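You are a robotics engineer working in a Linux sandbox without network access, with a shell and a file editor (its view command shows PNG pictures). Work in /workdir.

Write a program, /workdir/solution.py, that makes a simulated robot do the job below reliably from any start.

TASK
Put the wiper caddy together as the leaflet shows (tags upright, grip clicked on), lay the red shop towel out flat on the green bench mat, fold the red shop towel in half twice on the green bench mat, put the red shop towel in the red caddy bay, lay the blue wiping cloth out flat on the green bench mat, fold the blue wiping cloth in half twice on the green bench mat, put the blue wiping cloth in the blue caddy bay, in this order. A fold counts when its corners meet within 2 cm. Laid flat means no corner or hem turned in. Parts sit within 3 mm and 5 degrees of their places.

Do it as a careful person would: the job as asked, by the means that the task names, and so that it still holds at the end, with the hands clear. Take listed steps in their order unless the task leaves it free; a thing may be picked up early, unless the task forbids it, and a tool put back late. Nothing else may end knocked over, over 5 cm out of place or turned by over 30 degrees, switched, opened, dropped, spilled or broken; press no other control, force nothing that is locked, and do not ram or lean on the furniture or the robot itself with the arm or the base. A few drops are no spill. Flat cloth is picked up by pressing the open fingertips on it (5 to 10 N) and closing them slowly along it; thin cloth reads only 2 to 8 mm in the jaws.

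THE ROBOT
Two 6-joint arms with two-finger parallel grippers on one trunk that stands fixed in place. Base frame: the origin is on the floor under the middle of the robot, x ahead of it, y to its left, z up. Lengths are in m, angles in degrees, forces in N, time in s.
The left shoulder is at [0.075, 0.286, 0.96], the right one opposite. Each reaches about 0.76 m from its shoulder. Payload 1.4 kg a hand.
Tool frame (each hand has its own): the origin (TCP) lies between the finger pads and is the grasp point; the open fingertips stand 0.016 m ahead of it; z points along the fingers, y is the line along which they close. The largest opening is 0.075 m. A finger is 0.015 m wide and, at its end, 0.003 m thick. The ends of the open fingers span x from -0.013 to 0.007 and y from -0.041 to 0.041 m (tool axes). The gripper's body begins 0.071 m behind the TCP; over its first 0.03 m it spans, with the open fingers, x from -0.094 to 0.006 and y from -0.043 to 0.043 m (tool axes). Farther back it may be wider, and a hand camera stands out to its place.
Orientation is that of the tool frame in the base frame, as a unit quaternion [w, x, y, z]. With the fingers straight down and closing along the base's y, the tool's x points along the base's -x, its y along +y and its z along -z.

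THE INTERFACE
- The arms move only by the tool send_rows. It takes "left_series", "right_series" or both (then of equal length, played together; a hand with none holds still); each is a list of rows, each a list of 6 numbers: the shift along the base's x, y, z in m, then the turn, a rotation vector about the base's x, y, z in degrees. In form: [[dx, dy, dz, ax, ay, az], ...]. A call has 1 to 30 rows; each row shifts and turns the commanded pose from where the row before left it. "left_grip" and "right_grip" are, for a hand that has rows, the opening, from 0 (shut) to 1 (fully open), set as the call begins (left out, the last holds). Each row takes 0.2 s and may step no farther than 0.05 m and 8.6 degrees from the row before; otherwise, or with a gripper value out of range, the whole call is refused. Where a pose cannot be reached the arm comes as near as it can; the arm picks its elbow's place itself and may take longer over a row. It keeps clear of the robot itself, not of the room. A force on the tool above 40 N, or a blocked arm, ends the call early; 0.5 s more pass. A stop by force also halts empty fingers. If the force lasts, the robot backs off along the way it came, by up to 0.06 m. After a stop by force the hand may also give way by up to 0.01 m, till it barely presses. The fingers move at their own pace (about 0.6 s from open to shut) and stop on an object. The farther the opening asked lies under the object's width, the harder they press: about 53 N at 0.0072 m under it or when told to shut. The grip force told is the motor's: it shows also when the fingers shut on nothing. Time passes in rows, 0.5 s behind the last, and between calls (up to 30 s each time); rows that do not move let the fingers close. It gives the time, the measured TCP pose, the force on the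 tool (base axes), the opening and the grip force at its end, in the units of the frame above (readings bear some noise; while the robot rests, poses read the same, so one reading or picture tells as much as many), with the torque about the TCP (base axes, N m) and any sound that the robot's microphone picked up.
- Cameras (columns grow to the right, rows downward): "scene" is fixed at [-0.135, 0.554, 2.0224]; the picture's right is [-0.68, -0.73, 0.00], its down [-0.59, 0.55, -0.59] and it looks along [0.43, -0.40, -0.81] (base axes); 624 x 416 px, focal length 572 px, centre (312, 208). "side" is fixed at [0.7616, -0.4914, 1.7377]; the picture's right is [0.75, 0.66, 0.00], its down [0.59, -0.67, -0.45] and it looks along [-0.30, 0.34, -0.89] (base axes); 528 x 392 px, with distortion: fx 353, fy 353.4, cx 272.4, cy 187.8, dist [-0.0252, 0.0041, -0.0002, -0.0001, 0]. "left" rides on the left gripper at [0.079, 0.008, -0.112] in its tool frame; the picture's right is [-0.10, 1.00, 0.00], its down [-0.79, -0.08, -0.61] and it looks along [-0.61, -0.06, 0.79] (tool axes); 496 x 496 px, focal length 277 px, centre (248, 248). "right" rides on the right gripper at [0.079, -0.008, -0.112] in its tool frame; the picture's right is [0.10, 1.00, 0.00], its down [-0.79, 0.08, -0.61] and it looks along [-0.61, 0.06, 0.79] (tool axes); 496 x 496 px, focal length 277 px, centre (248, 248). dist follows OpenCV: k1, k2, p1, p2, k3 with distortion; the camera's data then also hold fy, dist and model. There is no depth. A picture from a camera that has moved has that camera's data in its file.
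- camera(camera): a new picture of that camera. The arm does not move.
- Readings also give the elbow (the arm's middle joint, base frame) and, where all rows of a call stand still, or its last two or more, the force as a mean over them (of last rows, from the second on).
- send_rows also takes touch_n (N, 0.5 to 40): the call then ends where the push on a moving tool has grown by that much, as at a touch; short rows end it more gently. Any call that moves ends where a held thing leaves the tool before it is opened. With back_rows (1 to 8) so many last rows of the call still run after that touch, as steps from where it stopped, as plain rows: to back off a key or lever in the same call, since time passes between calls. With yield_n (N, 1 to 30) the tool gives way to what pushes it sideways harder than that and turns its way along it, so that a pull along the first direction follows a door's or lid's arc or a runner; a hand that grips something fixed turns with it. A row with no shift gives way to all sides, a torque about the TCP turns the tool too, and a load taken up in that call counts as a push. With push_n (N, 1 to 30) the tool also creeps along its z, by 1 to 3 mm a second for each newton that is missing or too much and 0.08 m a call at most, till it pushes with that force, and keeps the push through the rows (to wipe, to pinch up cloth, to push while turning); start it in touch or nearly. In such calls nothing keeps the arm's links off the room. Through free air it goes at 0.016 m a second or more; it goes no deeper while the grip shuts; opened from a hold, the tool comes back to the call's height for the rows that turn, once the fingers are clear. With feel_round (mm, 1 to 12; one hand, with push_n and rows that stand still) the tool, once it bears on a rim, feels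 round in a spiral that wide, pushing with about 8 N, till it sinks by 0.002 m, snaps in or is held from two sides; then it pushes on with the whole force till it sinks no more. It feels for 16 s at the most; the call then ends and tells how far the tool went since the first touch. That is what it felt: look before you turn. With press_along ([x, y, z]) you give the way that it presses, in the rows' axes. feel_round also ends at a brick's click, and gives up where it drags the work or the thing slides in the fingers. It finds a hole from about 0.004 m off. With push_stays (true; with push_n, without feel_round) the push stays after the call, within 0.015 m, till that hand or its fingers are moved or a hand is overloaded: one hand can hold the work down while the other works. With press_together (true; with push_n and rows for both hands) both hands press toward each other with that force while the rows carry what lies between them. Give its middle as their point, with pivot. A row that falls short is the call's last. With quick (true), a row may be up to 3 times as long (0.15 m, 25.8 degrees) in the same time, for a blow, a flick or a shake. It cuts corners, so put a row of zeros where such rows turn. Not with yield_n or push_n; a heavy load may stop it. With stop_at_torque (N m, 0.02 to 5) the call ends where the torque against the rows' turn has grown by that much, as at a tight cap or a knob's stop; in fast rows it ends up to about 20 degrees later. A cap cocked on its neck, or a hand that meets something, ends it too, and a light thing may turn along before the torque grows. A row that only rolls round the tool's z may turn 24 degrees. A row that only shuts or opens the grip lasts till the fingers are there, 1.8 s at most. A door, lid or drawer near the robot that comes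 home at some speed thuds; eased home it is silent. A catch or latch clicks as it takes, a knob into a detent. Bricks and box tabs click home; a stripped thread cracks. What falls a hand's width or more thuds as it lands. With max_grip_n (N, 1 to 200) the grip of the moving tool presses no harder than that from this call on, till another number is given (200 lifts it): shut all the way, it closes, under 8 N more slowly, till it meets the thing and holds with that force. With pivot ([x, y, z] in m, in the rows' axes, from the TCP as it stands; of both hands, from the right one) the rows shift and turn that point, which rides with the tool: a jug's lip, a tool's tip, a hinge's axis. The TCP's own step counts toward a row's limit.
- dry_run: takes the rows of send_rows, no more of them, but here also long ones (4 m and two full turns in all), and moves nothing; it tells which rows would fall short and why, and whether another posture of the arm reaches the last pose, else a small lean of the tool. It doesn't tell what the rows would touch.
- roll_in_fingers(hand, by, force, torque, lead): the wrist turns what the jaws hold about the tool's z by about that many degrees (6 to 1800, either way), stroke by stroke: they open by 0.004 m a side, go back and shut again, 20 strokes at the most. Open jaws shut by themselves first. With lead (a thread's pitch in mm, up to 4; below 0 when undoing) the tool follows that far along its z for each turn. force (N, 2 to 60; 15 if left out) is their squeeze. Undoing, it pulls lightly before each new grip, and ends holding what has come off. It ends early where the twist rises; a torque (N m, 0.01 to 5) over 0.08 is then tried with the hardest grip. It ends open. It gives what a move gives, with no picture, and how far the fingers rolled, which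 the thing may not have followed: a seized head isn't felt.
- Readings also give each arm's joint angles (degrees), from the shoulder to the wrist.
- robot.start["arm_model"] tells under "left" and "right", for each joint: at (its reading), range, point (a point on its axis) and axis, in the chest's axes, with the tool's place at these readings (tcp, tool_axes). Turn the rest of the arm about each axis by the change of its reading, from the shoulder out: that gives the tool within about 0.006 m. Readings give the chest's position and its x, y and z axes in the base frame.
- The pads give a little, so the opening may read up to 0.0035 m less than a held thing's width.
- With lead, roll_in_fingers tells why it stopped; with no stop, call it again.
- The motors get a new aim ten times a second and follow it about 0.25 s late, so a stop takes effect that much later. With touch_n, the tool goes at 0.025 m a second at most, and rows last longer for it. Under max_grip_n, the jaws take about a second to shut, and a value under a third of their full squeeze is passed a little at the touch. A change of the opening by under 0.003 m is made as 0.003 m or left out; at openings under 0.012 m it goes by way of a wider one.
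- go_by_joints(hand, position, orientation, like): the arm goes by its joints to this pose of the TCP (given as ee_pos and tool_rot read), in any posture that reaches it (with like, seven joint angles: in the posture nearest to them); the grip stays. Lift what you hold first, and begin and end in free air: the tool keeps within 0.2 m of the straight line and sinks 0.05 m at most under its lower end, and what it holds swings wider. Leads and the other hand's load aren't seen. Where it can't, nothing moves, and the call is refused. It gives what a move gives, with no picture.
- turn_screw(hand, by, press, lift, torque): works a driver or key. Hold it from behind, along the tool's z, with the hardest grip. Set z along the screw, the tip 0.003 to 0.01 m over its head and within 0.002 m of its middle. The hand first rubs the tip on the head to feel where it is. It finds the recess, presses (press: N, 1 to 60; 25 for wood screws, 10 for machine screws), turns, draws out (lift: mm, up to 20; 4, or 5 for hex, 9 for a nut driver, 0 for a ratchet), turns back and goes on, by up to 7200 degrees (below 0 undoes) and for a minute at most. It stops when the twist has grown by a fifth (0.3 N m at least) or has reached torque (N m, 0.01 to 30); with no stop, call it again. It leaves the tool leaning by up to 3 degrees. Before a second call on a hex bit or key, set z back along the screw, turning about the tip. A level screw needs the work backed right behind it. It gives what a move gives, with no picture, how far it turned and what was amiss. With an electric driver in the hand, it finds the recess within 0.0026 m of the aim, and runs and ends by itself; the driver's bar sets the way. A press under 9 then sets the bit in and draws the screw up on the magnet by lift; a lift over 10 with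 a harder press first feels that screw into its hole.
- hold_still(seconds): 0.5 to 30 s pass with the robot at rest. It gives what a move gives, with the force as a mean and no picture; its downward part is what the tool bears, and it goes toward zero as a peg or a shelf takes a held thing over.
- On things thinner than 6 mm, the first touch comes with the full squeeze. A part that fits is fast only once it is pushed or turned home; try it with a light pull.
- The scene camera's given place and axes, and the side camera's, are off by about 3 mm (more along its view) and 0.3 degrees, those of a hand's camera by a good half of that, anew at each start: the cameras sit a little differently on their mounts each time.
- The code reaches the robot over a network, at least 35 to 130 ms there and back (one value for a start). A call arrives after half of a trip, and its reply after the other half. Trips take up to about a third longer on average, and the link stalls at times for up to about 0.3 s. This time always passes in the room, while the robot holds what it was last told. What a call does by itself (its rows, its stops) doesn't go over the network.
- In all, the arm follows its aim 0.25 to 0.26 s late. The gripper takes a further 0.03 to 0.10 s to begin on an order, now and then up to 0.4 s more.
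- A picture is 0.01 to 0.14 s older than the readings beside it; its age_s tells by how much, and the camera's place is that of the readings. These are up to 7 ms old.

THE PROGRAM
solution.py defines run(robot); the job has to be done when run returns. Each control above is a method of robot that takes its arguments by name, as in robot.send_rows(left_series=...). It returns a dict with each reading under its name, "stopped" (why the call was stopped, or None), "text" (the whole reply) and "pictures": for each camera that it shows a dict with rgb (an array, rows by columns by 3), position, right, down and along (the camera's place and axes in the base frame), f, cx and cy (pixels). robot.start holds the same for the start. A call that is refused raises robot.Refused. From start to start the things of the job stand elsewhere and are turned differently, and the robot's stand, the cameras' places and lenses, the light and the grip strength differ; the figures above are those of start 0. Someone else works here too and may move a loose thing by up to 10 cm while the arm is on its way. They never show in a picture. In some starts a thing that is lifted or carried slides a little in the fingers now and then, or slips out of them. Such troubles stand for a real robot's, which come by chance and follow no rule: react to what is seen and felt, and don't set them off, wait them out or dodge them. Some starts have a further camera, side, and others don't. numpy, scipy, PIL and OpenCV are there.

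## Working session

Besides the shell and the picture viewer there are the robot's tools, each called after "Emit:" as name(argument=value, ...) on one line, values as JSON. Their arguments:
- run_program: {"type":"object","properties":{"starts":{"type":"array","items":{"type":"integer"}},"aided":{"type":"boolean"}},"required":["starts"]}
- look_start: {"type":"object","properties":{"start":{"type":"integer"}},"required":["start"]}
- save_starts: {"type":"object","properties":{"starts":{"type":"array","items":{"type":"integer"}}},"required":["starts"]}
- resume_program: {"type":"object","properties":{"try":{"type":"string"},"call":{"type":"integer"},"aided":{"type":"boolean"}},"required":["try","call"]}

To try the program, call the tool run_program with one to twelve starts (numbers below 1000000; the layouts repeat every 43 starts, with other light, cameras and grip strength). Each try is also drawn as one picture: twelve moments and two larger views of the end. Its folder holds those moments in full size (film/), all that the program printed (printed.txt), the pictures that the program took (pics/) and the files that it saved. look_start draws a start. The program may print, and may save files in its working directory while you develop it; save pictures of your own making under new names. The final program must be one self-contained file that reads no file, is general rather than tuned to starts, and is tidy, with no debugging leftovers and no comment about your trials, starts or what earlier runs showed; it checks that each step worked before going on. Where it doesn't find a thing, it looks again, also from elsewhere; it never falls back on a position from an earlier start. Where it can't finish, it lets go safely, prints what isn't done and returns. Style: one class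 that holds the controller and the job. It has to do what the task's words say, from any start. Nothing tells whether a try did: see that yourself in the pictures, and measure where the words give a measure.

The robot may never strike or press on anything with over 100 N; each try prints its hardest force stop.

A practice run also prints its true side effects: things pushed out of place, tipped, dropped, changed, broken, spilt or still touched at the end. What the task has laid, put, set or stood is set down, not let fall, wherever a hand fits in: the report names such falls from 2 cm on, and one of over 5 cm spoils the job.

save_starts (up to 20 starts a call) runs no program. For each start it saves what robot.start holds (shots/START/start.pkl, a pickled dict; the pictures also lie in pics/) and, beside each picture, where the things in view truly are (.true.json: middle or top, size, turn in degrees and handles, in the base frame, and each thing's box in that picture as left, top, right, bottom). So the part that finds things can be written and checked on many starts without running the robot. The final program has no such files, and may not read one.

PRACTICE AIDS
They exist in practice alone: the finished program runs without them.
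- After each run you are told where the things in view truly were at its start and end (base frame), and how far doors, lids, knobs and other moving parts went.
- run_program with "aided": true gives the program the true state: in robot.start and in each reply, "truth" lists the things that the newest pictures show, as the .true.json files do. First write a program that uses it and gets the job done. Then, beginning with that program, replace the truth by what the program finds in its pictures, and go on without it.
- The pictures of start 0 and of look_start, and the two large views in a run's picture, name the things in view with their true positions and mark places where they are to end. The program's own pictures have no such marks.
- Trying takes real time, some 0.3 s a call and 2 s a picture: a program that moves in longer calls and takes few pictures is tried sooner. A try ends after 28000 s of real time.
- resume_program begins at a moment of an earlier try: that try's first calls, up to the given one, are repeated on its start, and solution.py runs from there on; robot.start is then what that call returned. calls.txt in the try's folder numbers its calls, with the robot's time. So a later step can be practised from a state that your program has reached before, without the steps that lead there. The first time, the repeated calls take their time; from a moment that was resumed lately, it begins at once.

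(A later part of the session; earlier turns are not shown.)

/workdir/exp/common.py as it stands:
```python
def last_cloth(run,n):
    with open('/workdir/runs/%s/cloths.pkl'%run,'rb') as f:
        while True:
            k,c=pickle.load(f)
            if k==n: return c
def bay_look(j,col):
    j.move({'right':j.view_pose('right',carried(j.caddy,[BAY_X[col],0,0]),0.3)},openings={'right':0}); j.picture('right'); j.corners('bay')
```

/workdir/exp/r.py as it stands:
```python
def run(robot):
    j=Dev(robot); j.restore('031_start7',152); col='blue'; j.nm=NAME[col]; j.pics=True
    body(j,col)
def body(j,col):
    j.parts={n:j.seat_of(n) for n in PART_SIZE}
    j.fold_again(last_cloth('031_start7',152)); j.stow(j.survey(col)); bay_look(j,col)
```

View /workdir/v/a.png

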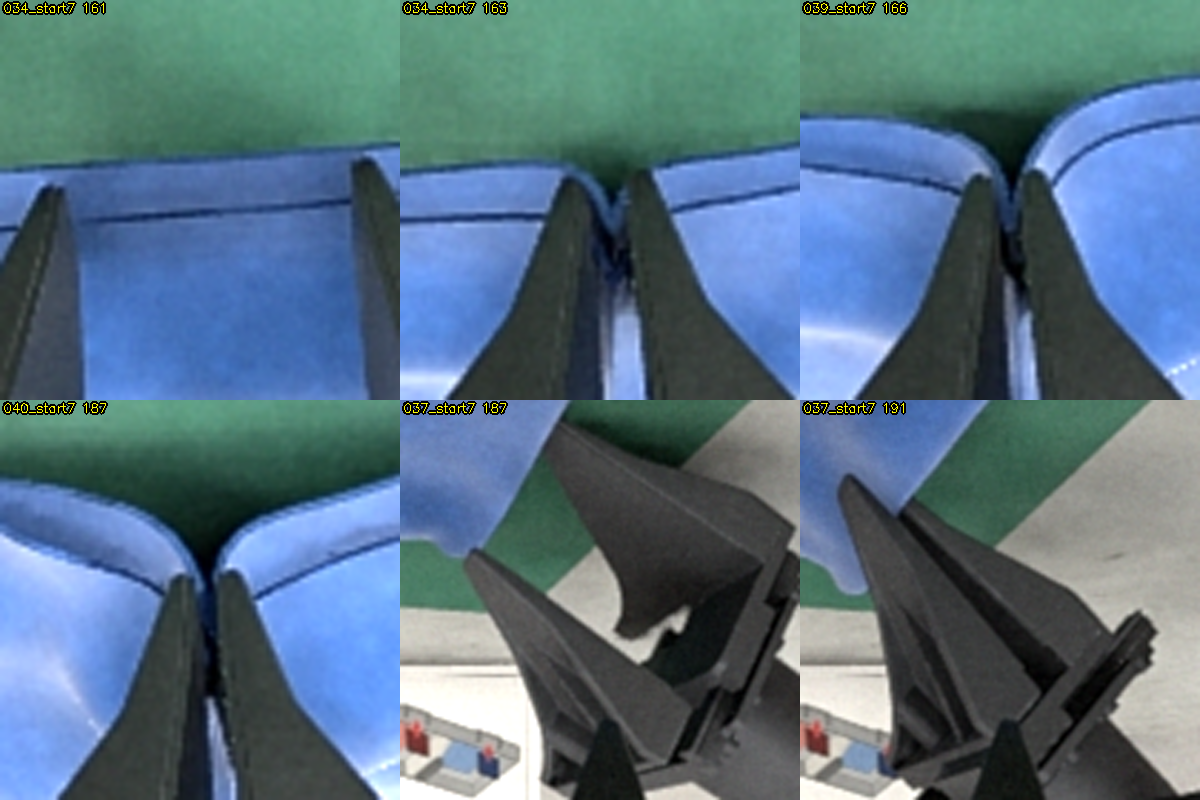

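```bash
cd /workdir && wc -l src/*.py dev/devtail.py exp/r.py exp/common.py && cat src/10_head.py
```

```text
  499 src/10_head.py
  104 src/15_parts.py
  398 src/20_core.py
  241 src/30_assembly.py
  137 src/40_cloth.py
  256 src/50_fold.py
   66 dev/devtail.py
    6 exp/r.py
    7 exp/common.py
 1714 total
"""Assemble the wiper caddy, then spread, fold and stow the two cloths.

Places are in metres in the bench frame: its origin is on the bench top under
the middle of the green mat, x runs away from the robot, y to its left, z up.
A pose is a pair (position, rotation matrix).
"""
import itertools
import re

import cv2
import numpy as np
from scipy.ndimage import gaussian_filter1d, maximum_filter1d
from scipy.optimize import least_squares, minimize
from scipy.spatial.transform import Rotation

HANDS = ('left', 'right')
SIDE = {'left': 1, 'right': -1}
OTHER = {'left': 'right', 'right': 'left'}
X, Y, Z = np.eye(3)

# The robot.
FINGERS_DOWN = np.diag([-1.0, 1.0, -1.0])
ARM_FOOT = np.array([0.06, 0.3, 0.96])
SHOULDER_OFFSET, UPPER_ARM, WRIST_LINK = 0.02, 0.264, 0.074
FOREARM = np.array([0.245, 0.0, 0.06])
WRIST_TO_TCP = np.array([0.044, 0.0, 0.1663])
TOOL_IN_WRIST = np.array([[0.0, 0.0, 1.0], [0.0, 1.0, 0.0], [-1.0, 0.0, 0.0]])
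JOINT_RANGE = np.radians([[-148, 173], [-88, 118], [30, 175], [-88, 88], [2, 178], [-118, 118]])
JOINT_STIFFNESS = np.array([80.0, 80.0, 80.0, 10.0, 10.0, 10.0])
TRUNK_FRONT, TRUNK_TOP, NEAREST_REACH = 0.16, 0.9, 0.17
FULL_OPENING = 0.075
FINGERTIP = 0.016
# Balls (x, y, z in the tool frame, radius) that cover the fingers, the gripper and its camera.
HAND_BALLS = np.array([[-0.003, 0, 0.0, 0.018], [-0.02, 0, -0.03, 0.03], [-0.02, 0.025, -0.065, 0.03],
                       [-0.02, -0.025, -0.065, 0.03], [-0.072, 0.025, -0.065, 0.03], [-0.072, -0.025, -0.065, 0.03],
                       [-0.048, 0, -0.11, 0.036], [-0.048, 0, -0.16, 0.036], [0.03, 0, -0.118, 0.014],
                       [0.077, 0, -0.118, 0.018]])
FINGER_OUTLINE = np.array([[0.004, 0, 0.018], [0.004, 0.003, 0.018], [0.003, 0.029, -0.056], [0.003, 0.029, -0.07],
                           [0.003, 0, -0.07], [-0.05, 0, -0.028], [-0.095, 0, -0.045]])
BODY_OUTLINE = np.array([[0.003, 0, -0.052], [0.003, 0.05, -0.052], [0.0, 0.05, -0.11], [0.0, 0, -0.11]])
# Spread of the terms that make up an arm's pose error, as error_terms() orders them.
ERROR_SPREAD = np.r_[[0.03] * 6, [0.01] * 3, [0.012] * 2, [0.0025] * 3, 0.0023, [0.0005] * 5,
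                     [0.012] * 3, [0.003] * 12, [0.0005] * 3]
POSE_NOISE = np.r_[[0.0007] * 3, [0.0015] * 3]

# The bench, the mat, the caddy and the leaflet.
BENCH_HEIGHT = 0.74
MAT_HALF, MAT_TOP, MAT_COLOUR = 0.165, 0.002, np.array([0.65, 1.0, 0.8])
PATCH_HALF, PATCH_TOP = np.array([0.06, 0.065]), 0.005
BAY_X = {'red': -0.0972, 'blue': 0.0972}
CADDY_HALF, CADDY_TOP = np.array([0.193, 0.1]), 0.05
CADDY_WALLS = [((0, 0.0985, 0), (0.386, 0.003, 0.05)), ((0, -0.0985, 0), (0.386, 0.003, 0.05)),
               ((0.1915, 0, 0), (0.003, 0.2, 0.05)), ((-0.1915, 0, 0), (0.003, 0.2, 0.05))]
LEAFLET_SIZE, LEAFLET_LEAN = (0.02, 0.42, 0.306), 30

# The caddy's parts: their sizes, how high their feet are in their stands, and how much of them a stand hides.
PART_SIZE = {'divider': (0.192, 0.005, 0.084), 'grip': (0.09, 0.024, 0.026),
             'red tag': (0.06, 0.004, 0.07), 'blue tag': (0.06, 0.004, 0.07)}
PART_FOOT = {'divider': 0.006, 'grip': 0.001, 'red tag': 0.006, 'blue tag': 0.006}
STAND_DEPTH = 0.02
# Where their feet belong in the caddy's frame (place and yaw), and how high above that they begin to go in.
PART_SEAT = {'divider': ((0, 0, 0.004), 90), 'grip': ((0, 0, 0.074), 90),
             'red tag': ((-0.0997, 0.1028, 0.004), 0), 'blue tag': ((0.0997, 0.1028, 0.004), 0)}
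PART_MOUTH = {'divider': 0.046, 'grip': 0.014, 'red tag': 0.032, 'blue tag': 0.032}
PART_MATCH = 0.36
CARRY_HEIGHT = 0.19

# The cloths, and the part of the bench that is mapped to find them.
CLOTH_SIDE, CLOTH_TOP = 0.27, 0.004
PINCH_WIDTH, PINCH_FORCE = 0.036, 7.0
MAP_LOW, MAP_HIGH, MAP_STEP = np.array([-0.3, -0.22]), np.array([0.38, 0.6]), 0.0015


# ---------------------------------------------------------------- geometry

def unit(vector):
    vector = np.asarray(vector, float)
    return vector / (np.linalg.norm(vector, axis=-1, keepdims=True) + 1e-12)


def length(vector):
    return np.linalg.norm(vector, axis=-1)


def cross(a, b):
    return a[..., 0] * b[..., 1] - a[..., 1] * b[..., 0]


def turn(axis, degrees):
    return from_rotvec(np.radians(degrees) * unit(axis))


def from_rotvec(vector):
    return cv2.Rodrigues(np.asarray(vector, float))[0]


def to_rotvec(rotation):
    return Rotation.from_matrix(rotation).as_rotvec()


def heading(vector):
    return np.degrees(np.arctan2(vector[1], vector[0]))


def toward(degrees):
    return np.array([np.cos(np.radians(degrees)), np.sin(np.radians(degrees)), 0.0])


def wrap(degrees, period=360):
    return (degrees + period / 2) % period - period / 2


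def at_height(point, z):
    return np.array([point[0], point[1], z])


def shifted(pose, shift):
    return pose[0] + shift, pose[1]


def compose(outer, inner):
    return outer[0] + outer[1] @ inner[0], outer[1] @ inner[1]


def inverse(pose):
    return -pose[1].T @ pose[0], pose[1].T


def carried(pose, points):
    """Points given in the frame of the pose, in the outer frame."""
    return np.asarray(points, float) @ pose[1].T + pose[0]


def nudged(pose, twist, about=None):
    """The pose shifted by twist[:3] and turned by twist[3:] about a point (its origin if left out)."""
    about = pose[0] if about is None else about
    rotation = from_rotvec(twist[3:6])
    return about + twist[:3] + rotation @ (pose[0] - about), rotation @ pose[1]


def twist_between(start, end):
    return np.r_[end[0] - start[0], to_rotvec(end[1] @ start[1].T)]


def hand_rotation(yaw, lean=0.0, lean_heading=None):
    """Fingers down and turned by yaw, then with their tips swung out toward lean_heading."""
    lean_heading = yaw if lean_heading is None else lean_heading
    return turn(toward(lean_heading - 90), lean) @ turn(Z, yaw) @ FINGERS_DOWN


def tipped(tilt):
    """The rotation that tips the upright toward a level vector by as many degrees as that is long."""
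    return from_rotvec(np.radians(np.cross(Z, tilt)))


def swing_and_yaw(rotation):
    """Split a hand's rotation into the swing from straight down (a rotation vector) and the yaw."""
    swing = unit(np.cross(-Z, rotation[:, 2])) * np.arccos(np.clip(-rotation[2, 2], -1, 1))
    return swing, heading(-(from_rotvec(-swing) @ rotation)[:, 0])


def jacobian(function, x):
    value = function(x)
    return value, np.stack([(function(x + 1e-6 * e) - value) / 1e-6 for e in np.eye(len(x))], 1)


# ---------------------------------------------------------------- the arms, in the robot's base frame

def arm_joints(hand, pose):
    """The joint angles for a tool pose, and the least room to a limit (below 0: out of reach)."""
    side = SIDE[hand]
    wrist = pose[0] - pose[1] @ WRIST_TO_TCP - ARM_FOOT * [1, side, 1]
    azimuth = np.arctan2(wrist[1], wrist[0])
    c, s = np.cos(azimuth), np.sin(azimuth)
    m = np.array([[c, s, 0], [-s, c, 0], [0, 0, 1]]) @ pose[1] @ TOOL_IN_WRIST.T
    pitch, sway, roll = np.arctan2(-m[2, 0], m[0, 0]), np.arcsin(np.clip(m[1, 0], -1, 1)), np.arctan2(-m[1, 2], m[1, 1])
    out = np.hypot(wrist[0], wrist[1]) - SHOULDER_OFFSET - WRIST_LINK * np.cos(pitch)
    up = wrist[2] + WRIST_LINK * np.sin(pitch)
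    forearm = length(FOREARM)
    stretch = (out ** 2 + up ** 2 - UPPER_ARM ** 2 - forearm ** 2) / (2 * UPPER_ARM * forearm)
    bend = np.arccos(np.clip(stretch, -1, 1))
    shoulder = np.arctan2(out, up) - np.arctan2(forearm * np.sin(bend), UPPER_ARM + forearm * np.cos(bend))
    elbow = bend + np.arctan2(FOREARM[2], FOREARM[0])
    q = np.array([-side * azimuth, shoulder, elbow, pitch - shoulder - elbow + np.pi / 2,
                  np.pi / 2 + side * sway, -side * roll])
    return q, min((q - JOINT_RANGE[:, 0]).min(), (JOINT_RANGE[:, 1] - q).min(), 1.5 * (1 - stretch))


def arm_axes(hand, q):
    """The direction of each joint's axis, a point on it, and the tool's pose."""
    side = SIDE[hand]
    base = from_rotvec(-side * q[0] * Z)
    upper = base @ from_rotvec(q[1] * Y)
    fore = upper @ from_rotvec((q[2] - np.pi / 2) * Y)
    link = fore @ from_rotvec(q[3] * Y)
    wrist = link @ from_rotvec(side * (q[4] - np.pi / 2) * Z)
    points = np.cumsum([ARM_FOOT * [1, side, 1], SHOULDER_OFFSET * base[:, 0], UPPER_ARM * upper[:, 2],
                        fore @ FOREARM, WRIST_LINK * link[:, 0], 0.035 * wrist[:, 0]], axis=0)
    axes = np.array([-side * Z, base[:, 1], base[:, 1], base[:, 1], side * link[:, 2], -side * wrist[:, 0]])
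    tool = wrist @ from_rotvec(-side * q[5] * X) @ TOOL_IN_WRIST
    return axes, points, (points[4] + tool @ WRIST_TO_TCP, tool)


def arm_balls(hand, pose):
    """The centres and radii of balls that cover the hand and then the arm."""
    axes, points, _ = arm_axes(hand, arm_joints(hand, pose)[0])
    raised = points[2] + 0.05 * unit(np.cross(points[3] - points[2], axes[2]))
    centres = np.vstack([carried(pose, HAND_BALLS[:, :3]), points[4] + 0.066 * SIDE[hand] * axes[4],
                         np.linspace(points[3], raised, 6), np.linspace(points[2], points[1], 5)])
    return centres, np.r_[HAND_BALLS[:, 3], 0.046, 0.052, [0.056] * 5, 0.066, [0.056] * 4]


def ball_gap(a, b):
    return (length(a[0][:, None] - b[0][None]) - a[1][:, None] - b[1][None]).min()


def jaw_points(pose, opening):
    """Points all over both fingers and the gripper's body."""
    body = np.array(list(itertools.product((-0.094, 0.006), (0, 0.043), (-0.071, -0.101))))
    ends = np.vstack([list(itertools.combinations(corners, 2)) for corners in (FINGER_OUTLINE + opening / 2 * Y, body)])
    half = np.linspace(ends[:, 0], ends[:, 1], 9).reshape(-1, 3)
    return carried(pose, np.r_[half, half * [1, -1, 1]])


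def box_corners(foot, size):
    return carried(foot, np.array(list(itertools.product((-0.5, 0.5), (-0.5, 0.5), (0, 1)))) * size)


def box_gap(points, foot, size):
    """How far points lie outside a box, given by the pose under its middle and its size."""
    off = abs(carried(inverse(foot), points) - size[2] / 2 * Z) - np.array(size) / 2
    return length(np.maximum(off, 0)) + np.minimum(off.max(-1), 0)


def error_terms(hand, pose, play):
    """How the true tool moves off its reading (6 x n) with each source of error: joint zeros,
    the arm's mounting, the hand's mounting, backlash, sag under weight and eccentric encoders."""
    q = arm_joints(hand, pose)[0]
    axes, points, _ = arm_axes(hand, q)
    joints = np.c_[np.cross(axes, pose[0] - points), axes]
    masses = np.array([1.3, 1.0, 0.45, 0.4, 0.7])
    centres = np.r_[(points[1:4] + points[2:5]) / 2, [points[5], points[5] + 0.05 * pose[1][:, 2]]]
    loads = [2 * masses[i - 1:] @ np.cross(centres[i - 1:] - points[i], -Z) @ axes[i] for i in (1, 2, 3)]
    nothing = np.zeros((3, 3))
    return np.vstack([joints, np.eye(3, 6), np.c_[np.cross([X, Y], pose[0] - points[0]), [X, Y]],
                      np.c_[nothing, pose[1].T], joints * play[:, None], joints[1:4] * np.c_[loads],
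                      joints * np.sin(q)[:, None], joints * np.cos(q)[:, None], np.c_[pose[1].T, nothing]]).T


# ---------------------------------------------------------------- pictures

def project(view, points, camera=None):
    """The pixels at which a picture shows the points."""
    position, rotation = camera or view['camera']
    local = (np.asarray(points, float) - position) @ rotation
    flat = local[..., :2] / np.maximum(local[..., 2:], 1e-3)
    square = np.minimum((flat ** 2).sum(-1, keepdims=True), 2)
    return flat * (1 + square * (view['lens'][0] + square * view['lens'][1])) * view['focus'] + view['centre']


def rays(view, pixels, camera=None):
    bent = (np.asarray(pixels, float) - view['centre']) / view['focus']
    flat = bent
    for _ in range(3 if view['lens'].any() else 0):
        square = (flat ** 2).sum(-1, keepdims=True)
        flat = bent / (1 + square * (view['lens'][0] + square * view['lens'][1]))
    return unit(np.concatenate([flat, np.ones(flat.shape[:-1] + (1,))], -1) @ (camera or view['camera'])[1].T)


def on_plane(view, pixels, z, camera=None):
    """The points at height z that a picture shows at the pixels."""
    position = (camera or view['camera'])[0]
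    direction = rays(view, pixels, camera)
    return position + direction * ((z - position[2]) / np.minimum(direction[..., 2], -1e-3))[..., None]


def sample(image, pixels, outside=0):
    """The image's values between pixels."""
    pixels = np.asarray(pixels, np.float32)
    count = pixels.size // 2
    grid = np.resize(pixels, (count // 1024 + 1, 1024, 2))
    values = cv2.remap(image, grid, None, cv2.INTER_LINEAR, borderMode=cv2.BORDER_CONSTANT, borderValue=[outside] * 3)
    return values.reshape((-1,) + image.shape[2:])[:count].reshape(pixels.shape[:-1] + image.shape[2:])


def disc(radius):
    return cv2.getStructuringElement(cv2.MORPH_ELLIPSE, (2 * radius + 1, 2 * radius + 1))


def colour_masks(rgb):
    r, g, b = np.moveaxis(cv2.GaussianBlur(rgb.astype(np.float32), (0, 0), 0.8) + 4, 2, 0)
    masks = {'green': (g > 1.18 * r) & (g > 1.07 * b),
             'red': (r > 1.3 * g) & (r > 1.3 * b) & (r - g > 2.2 * (g - b)),
             'blue': (b > 1.42 * r) & (b > 1.17 * g)}
    return {name: mask.astype(np.uint8) for name, mask in masks.items()}


def white_balance(rgb):
    """The gains that give the mat its own colour; None if the picture shows too little of it."""
    mat = rgb[cv2.erode(colour_masks(rgb)['green'] * (rgb[..., 1] > 45), disc(4)) > 0]
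    return (MAT_COLOUR / np.median(mat / mat[:, 1:2], 0)).astype(np.float32) if len(mat) > 2000 else None


def outline_points(view, mask, spacing=3):
    """Points on a mask's outline, exact to a part of a pixel, where a light grey lies beyond it."""
    mask = cv2.morphologyEx(mask, cv2.MORPH_OPEN, disc(1))
    lines = [c[::spacing, 0] for c in cv2.findContours(mask, cv2.RETR_LIST, cv2.CHAIN_APPROX_NONE)[0] if len(c) > 30]
    points = np.vstack(lines + [np.zeros((0, 2))])
    points = points[((points > 5) & (points < np.array(mask.shape[::-1]) - 6)).all(1)]
    if not len(points):
        return points
    soft = cv2.GaussianBlur(mask.astype(np.float32), (0, 0), 2)
    normals = -unit(sample(np.dstack([cv2.Sobel(soft, -1, 1, 0), cv2.Sobel(soft, -1, 0, 1)]), points))
    sideways = normals[:, None, ::-1] * [1, -1]
    for _ in range(3):
        across = points[:, None] + np.linspace(-3.5, 3.5, 15)[:, None] * normals[:, None]
        profile = sum(sample(view['image'], across + k * sideways) for k in (-1, 0, 1)) / 3
        beyond = profile[:, -2:].mean(1)
        contrast = profile[:, :2].mean(1) - beyond
        inside = ((profile - beyond[:, None]) * contrast[:, None]).sum(2) / (length(contrast)[:, None] ** 2 + 1e-6)
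        offset = inside[:, 2:-2].sum(1) / 2 - 2.75
        points = points + np.clip(offset, -2, 2)[:, None] * normals
    grey = (beyond.min(1) > 70) & (beyond.max(1) < 1.3 * beyond.min(1))
    return points[grey & (abs(offset) < 0.6) & (length(contrast) > 30)]


def rectangle_misfit(view, pixels, camera, place, half):
    """How far (in pixels) outline points lie off the edge of a level rectangle."""
    points = on_plane(view, pixels, place[0][2], camera)
    off = (abs(carried(inverse(place), points)[:, :2]) - half).max(1)
    return off / length(points - camera[0]) * view['focus'][0]


def robust_fit(misfit, covariance, scales):
    """Gauss-Newton fit from a prior that shuts out ever more of the strays; gives the
    solution, the information that the picture holds about it, and the misfit left."""
    prior = np.linalg.inv(covariance)
    x = np.zeros(len(prior))
    for scale in scales:
        off, slope = jacobian(misfit, x)
        weighted = slope.T / (1 + (off / scale) ** 2) ** 2 / scale ** 2
        information = weighted @ slope
        x = x - np.linalg.solve(information + prior, weighted @ off + prior @ x)
    return x, information, misfit(x)


def covered(view, bodies):
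    """The part of a picture that convex bodies, each given by its corners, cover, with a margin."""
    mask = np.zeros(view['image'].shape[:2], np.uint8)
    for corners in bodies:
        if (unit(corners - view['camera'][0]) @ view['camera'][1][:, 2]).mean() > 0.3:
            cv2.fillConvexPoly(mask, cv2.convexHull(np.clip(project(view, corners), -3000, 3000).astype(np.int32)), 1)
    return cv2.dilate(mask, disc(4))


def hidden_pixels(view, opening, balls):
    """The part of a picture that the camera's own gripper (if it has one) and the arms' balls may hide."""
    bodies = [carried(view['tool'], outline * [1, side, 1]) for side in ((1, -1) if 'tool' in view else ())
              for outline in (FINGER_OUTLINE + [0, opening / 2, 0], BODY_OUTLINE)]
    for centre, radius in balls:
        sight = centre - view['camera'][0]
        across = unit(np.cross(sight, view['camera'][1][:, 0]))
        bodies.append(np.array([centre + radius * turn(sight, angle) @ across for angle in range(0, 360, 30)]))
    return covered(view, bodies)


def level_grid(low, high, step, z):
    xs, ys = np.arange(low[0], high[0], step), np.arange(low[1], high[1], step)
    return np.stack(np.broadcast_arrays(xs[:, None], ys[None, :], z), -1)


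def cloth_shape(colour, views):
    """A cloth as seen from above: its mask on the bench's map, outline, area, middle and corners,
    and the points of the outline beyond which no view has seen; None if there is no cloth."""
    grid = level_grid(MAP_LOW, MAP_HIGH, MAP_STEP, CLOTH_TOP)
    share, known = np.ones(grid.shape[:2], np.float32), np.zeros(grid.shape[:2], bool)
    for view in views:
        pixels = project(view, grid)
        clear = sample(view['clear'].astype(np.float32), pixels) > 0.99
        share = np.where(clear, np.minimum(share, sample(view[colour].astype(np.float32), pixels)), share)
        known |= clear
    mask = cv2.morphologyEx((known & (share > 0.5)).astype(np.uint8), cv2.MORPH_OPEN, disc(1))
    lines = cv2.findContours(cv2.morphologyEx(mask, cv2.MORPH_CLOSE, disc(2)), cv2.RETR_EXTERNAL, cv2.CHAIN_APPROX_NONE)[0]
    line = max(lines, key=cv2.contourArea, default=None)
    if line is None or cv2.contourArea(line) * MAP_STEP ** 2 < 0.005:
        return None
    mask = cv2.drawContours(np.zeros_like(mask), [line], -1, 1, -1)
    cells = line[:, 0, ::-1]
    outline = even_loop(MAP_LOW + MAP_STEP * cells)
    return {'colour': colour, 'mask': mask, 'outline': outline, 'area': mask.sum() * MAP_STEP ** 2,
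            'depth': cv2.distanceTransform(mask, cv2.DIST_L2, 5) * MAP_STEP,
            'middle': grid[mask > 0].mean(0)[:2], 'corners': outline_corners(outline),
            'unseen': (MAP_LOW + MAP_STEP * cells)[cv2.erode(known.astype(np.uint8), disc(2))[tuple(cells.T)] == 0]}


def on_map(image, points):
    return sample(image, ((np.asarray(points)[..., :2] - MAP_LOW) / MAP_STEP)[..., ::-1])


def pinch_spot(cloth, target, yaw, width):
    """The point nearest the target at which both fingertips, that far apart, come down on the cloth."""
    points = level_grid(target - 0.06, target + 0.06, 0.002, 0.0).reshape(-1, 3)
    depth = np.min([on_map(cloth['depth'], points + way * (width / 2 + 0.002) * toward(yaw + 90) + end * toward(yaw))
                    for way in (1, -1) for end in (-0.007, 0.005)], 0)
    return points[np.argmin(length(points[:, :2] - target) + 10 * np.maximum(0.008 - depth, 0)), :2]


def even_loop(points):
    """A closed line, smoothed, running anticlockwise in steps of one millimetre."""
    points = gaussian_filter1d(points, 1.2, axis=0, mode='wrap')
    if cross(points, np.roll(points, -1, 0)).sum() < 0:
        points = points[::-1]
    points = np.r_[points, points[:1]]
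    run = np.r_[0, np.cumsum(length(np.diff(points, axis=0)))]
    return np.stack([np.interp(np.arange(0, run[-1], 0.001), run, axis) for axis in points.T], 1)


def fit_line(points):
    """A point on the best line through the points, and its direction from the first toward the last."""
    middle = points.mean(0)
    direction = np.linalg.svd(points - middle, full_matrices=False)[2][0]
    return middle, direction * np.sign(direction @ (points[-1] - points[0]))


def outline_corners(outline):
    """The jutting corners of an outline, with the direction of both sides and how far each runs straight."""
    back, ahead = outline - np.roll(outline, 14, 0), np.roll(outline, -14, 0) - outline
    bend = np.degrees(np.arctan2(cross(back, ahead), (back * ahead).sum(1)))
    corners = []
    for index in np.flatnonzero((bend > 28) & (bend == maximum_filter1d(bend, 31, mode='wrap'))):
        sides, runs = [], []
        for way in (-1, 1):
            points = outline[(index + way * np.arange(4, 400)) % len(outline)]
            sides.append(fit_line(points[:28])[1])
            runs.append(next((n for n in range(16, 390, 4)
                              if abs(cross(unit(points[n] - points[0]), points[:n] - points[0])).max() > 0.002 + 2e-5 * n),
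                             390) * 0.001)
        corners.append({'index': index, 'point': outline[index], 'sides': sides, 'runs': runs,
                        'inward': unit(sides[0] + sides[1]),
                        'angle': np.degrees(np.arccos(np.clip(sides[0] @ sides[1], -1, 1)))})
    return corners


def corner_merit(corner):
    """How much a corner of the outline looks like a corner of the cloth itself, from 0 to 1."""
    square = np.exp(-((corner['angle'] - 90) / 20) ** 2)
    pointed = np.clip((100 - corner['angle']) / 30, 0, 1)
    return square * np.prod(np.minimum(1, np.array(corner['runs']) / 0.06)) + 0.35 * pointed * (1 - square)


def likely_hems(cloth):
    """Pairs of the outline's corners with their merit, those first that most look like the ends of one hem."""
    hems = []
    for a, b in itertools.permutations(cloth['corners'], 2):
        span = b['point'] - a['point']
        between = np.roll(cloth['outline'], -a['index'], 0)[:(b['index'] - a['index']) % len(cloth['outline'])]
        bulge = cross(between - a['point'], unit(span)).max()
        share = length(span) / CLOTH_SIDE
        straight = np.exp(-bulge / 0.025) * share ** 2
        if share > 0.4:
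            merit = (0.25 + corner_merit(a)) * (0.25 + corner_merit(b)) * (0.15 + straight if share < 1.05 else 0.05)
            hems.append((merit, a, b))
    return sorted(hems, key=lambda hem: -hem[0])


def cloth_corners(cloth):
    """The corners of the four-sided figure that best fits a cloth's outline: far left, near left, near right, far right."""
    outline = cloth['outline']
    yaw = wrap(cv2.minAreaRect(outline.astype(np.float32))[2], 90)
    tips = [(outline @ toward(yaw + 45 + 90 * k)[:2]).argmax() for k in range(4)]
    lines = []
    for first, last in zip(np.roll(tips, 1), tips):
        side = np.roll(outline, -first, 0)[:max((last - first) % len(outline), 12)]
        lines.append(fit_line(side[len(side) // 12:-(len(side) // 12)]))
    return np.array([a + along * cross(b - a, across) / max(cross(along, across), 0.1)
                     for (a, along), (b, across) in zip(lines, lines[1:] + lines[:1])])


def rectangle_faults(cloth, depth, width):
    """How a cloth's outline differs from a rectangle that lies square to the robot: by how much each side
    is too long (left, near, right, far), how much of each corner is missing, and its deepest dent or bulge."""
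    corners, outline = cloth_corners(cloth), cloth['outline']
    sides = np.roll(corners, -1, 0) - corners
    off = cross(outline[:, None] - corners, unit(sides)).max(1)
    return length(sides) - [depth, width] * 2, length(outline[:, None] - corners).min(0), abs(off).max()


def hem_edges(view, colour, point, inward):
    """How far inward of a point a folded cloth begins, and how far the dark edge of its upper layer lies."""
    reach = np.arange(-0.03, 0.05, 0.0005)
    lines = point + reach[:, None] * inward + np.linspace(-0.024, 0.024, 35)[:, None, None] * np.cross(Z, inward)
    pixels = project(view, lines)
    cloth, clear, light = (sample(image.astype(np.float32), pixels).reshape(7, 5, -1).mean(1)
                           for image in (view[colour], view['clear'], np.log(view['image'].max(2) + 10)))
    lower = reach[(cloth > 0.5).argmax(1)]
    dark = cv2.morphologyEx(light, cv2.MORPH_BLACKHAT, np.ones((1, 9))) * (clear > 0.9) * (reach > lower[:, None] + 0.003)
    upper = np.where(dark.max(1) > 0.08, reach[dark.argmax(1)], lower)
    say('PINCH edges', (lower * 1000).round(1), (upper * 1000).round(1), dark.max(1).round(2))
    return np.median(lower), np.median(upper)
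```

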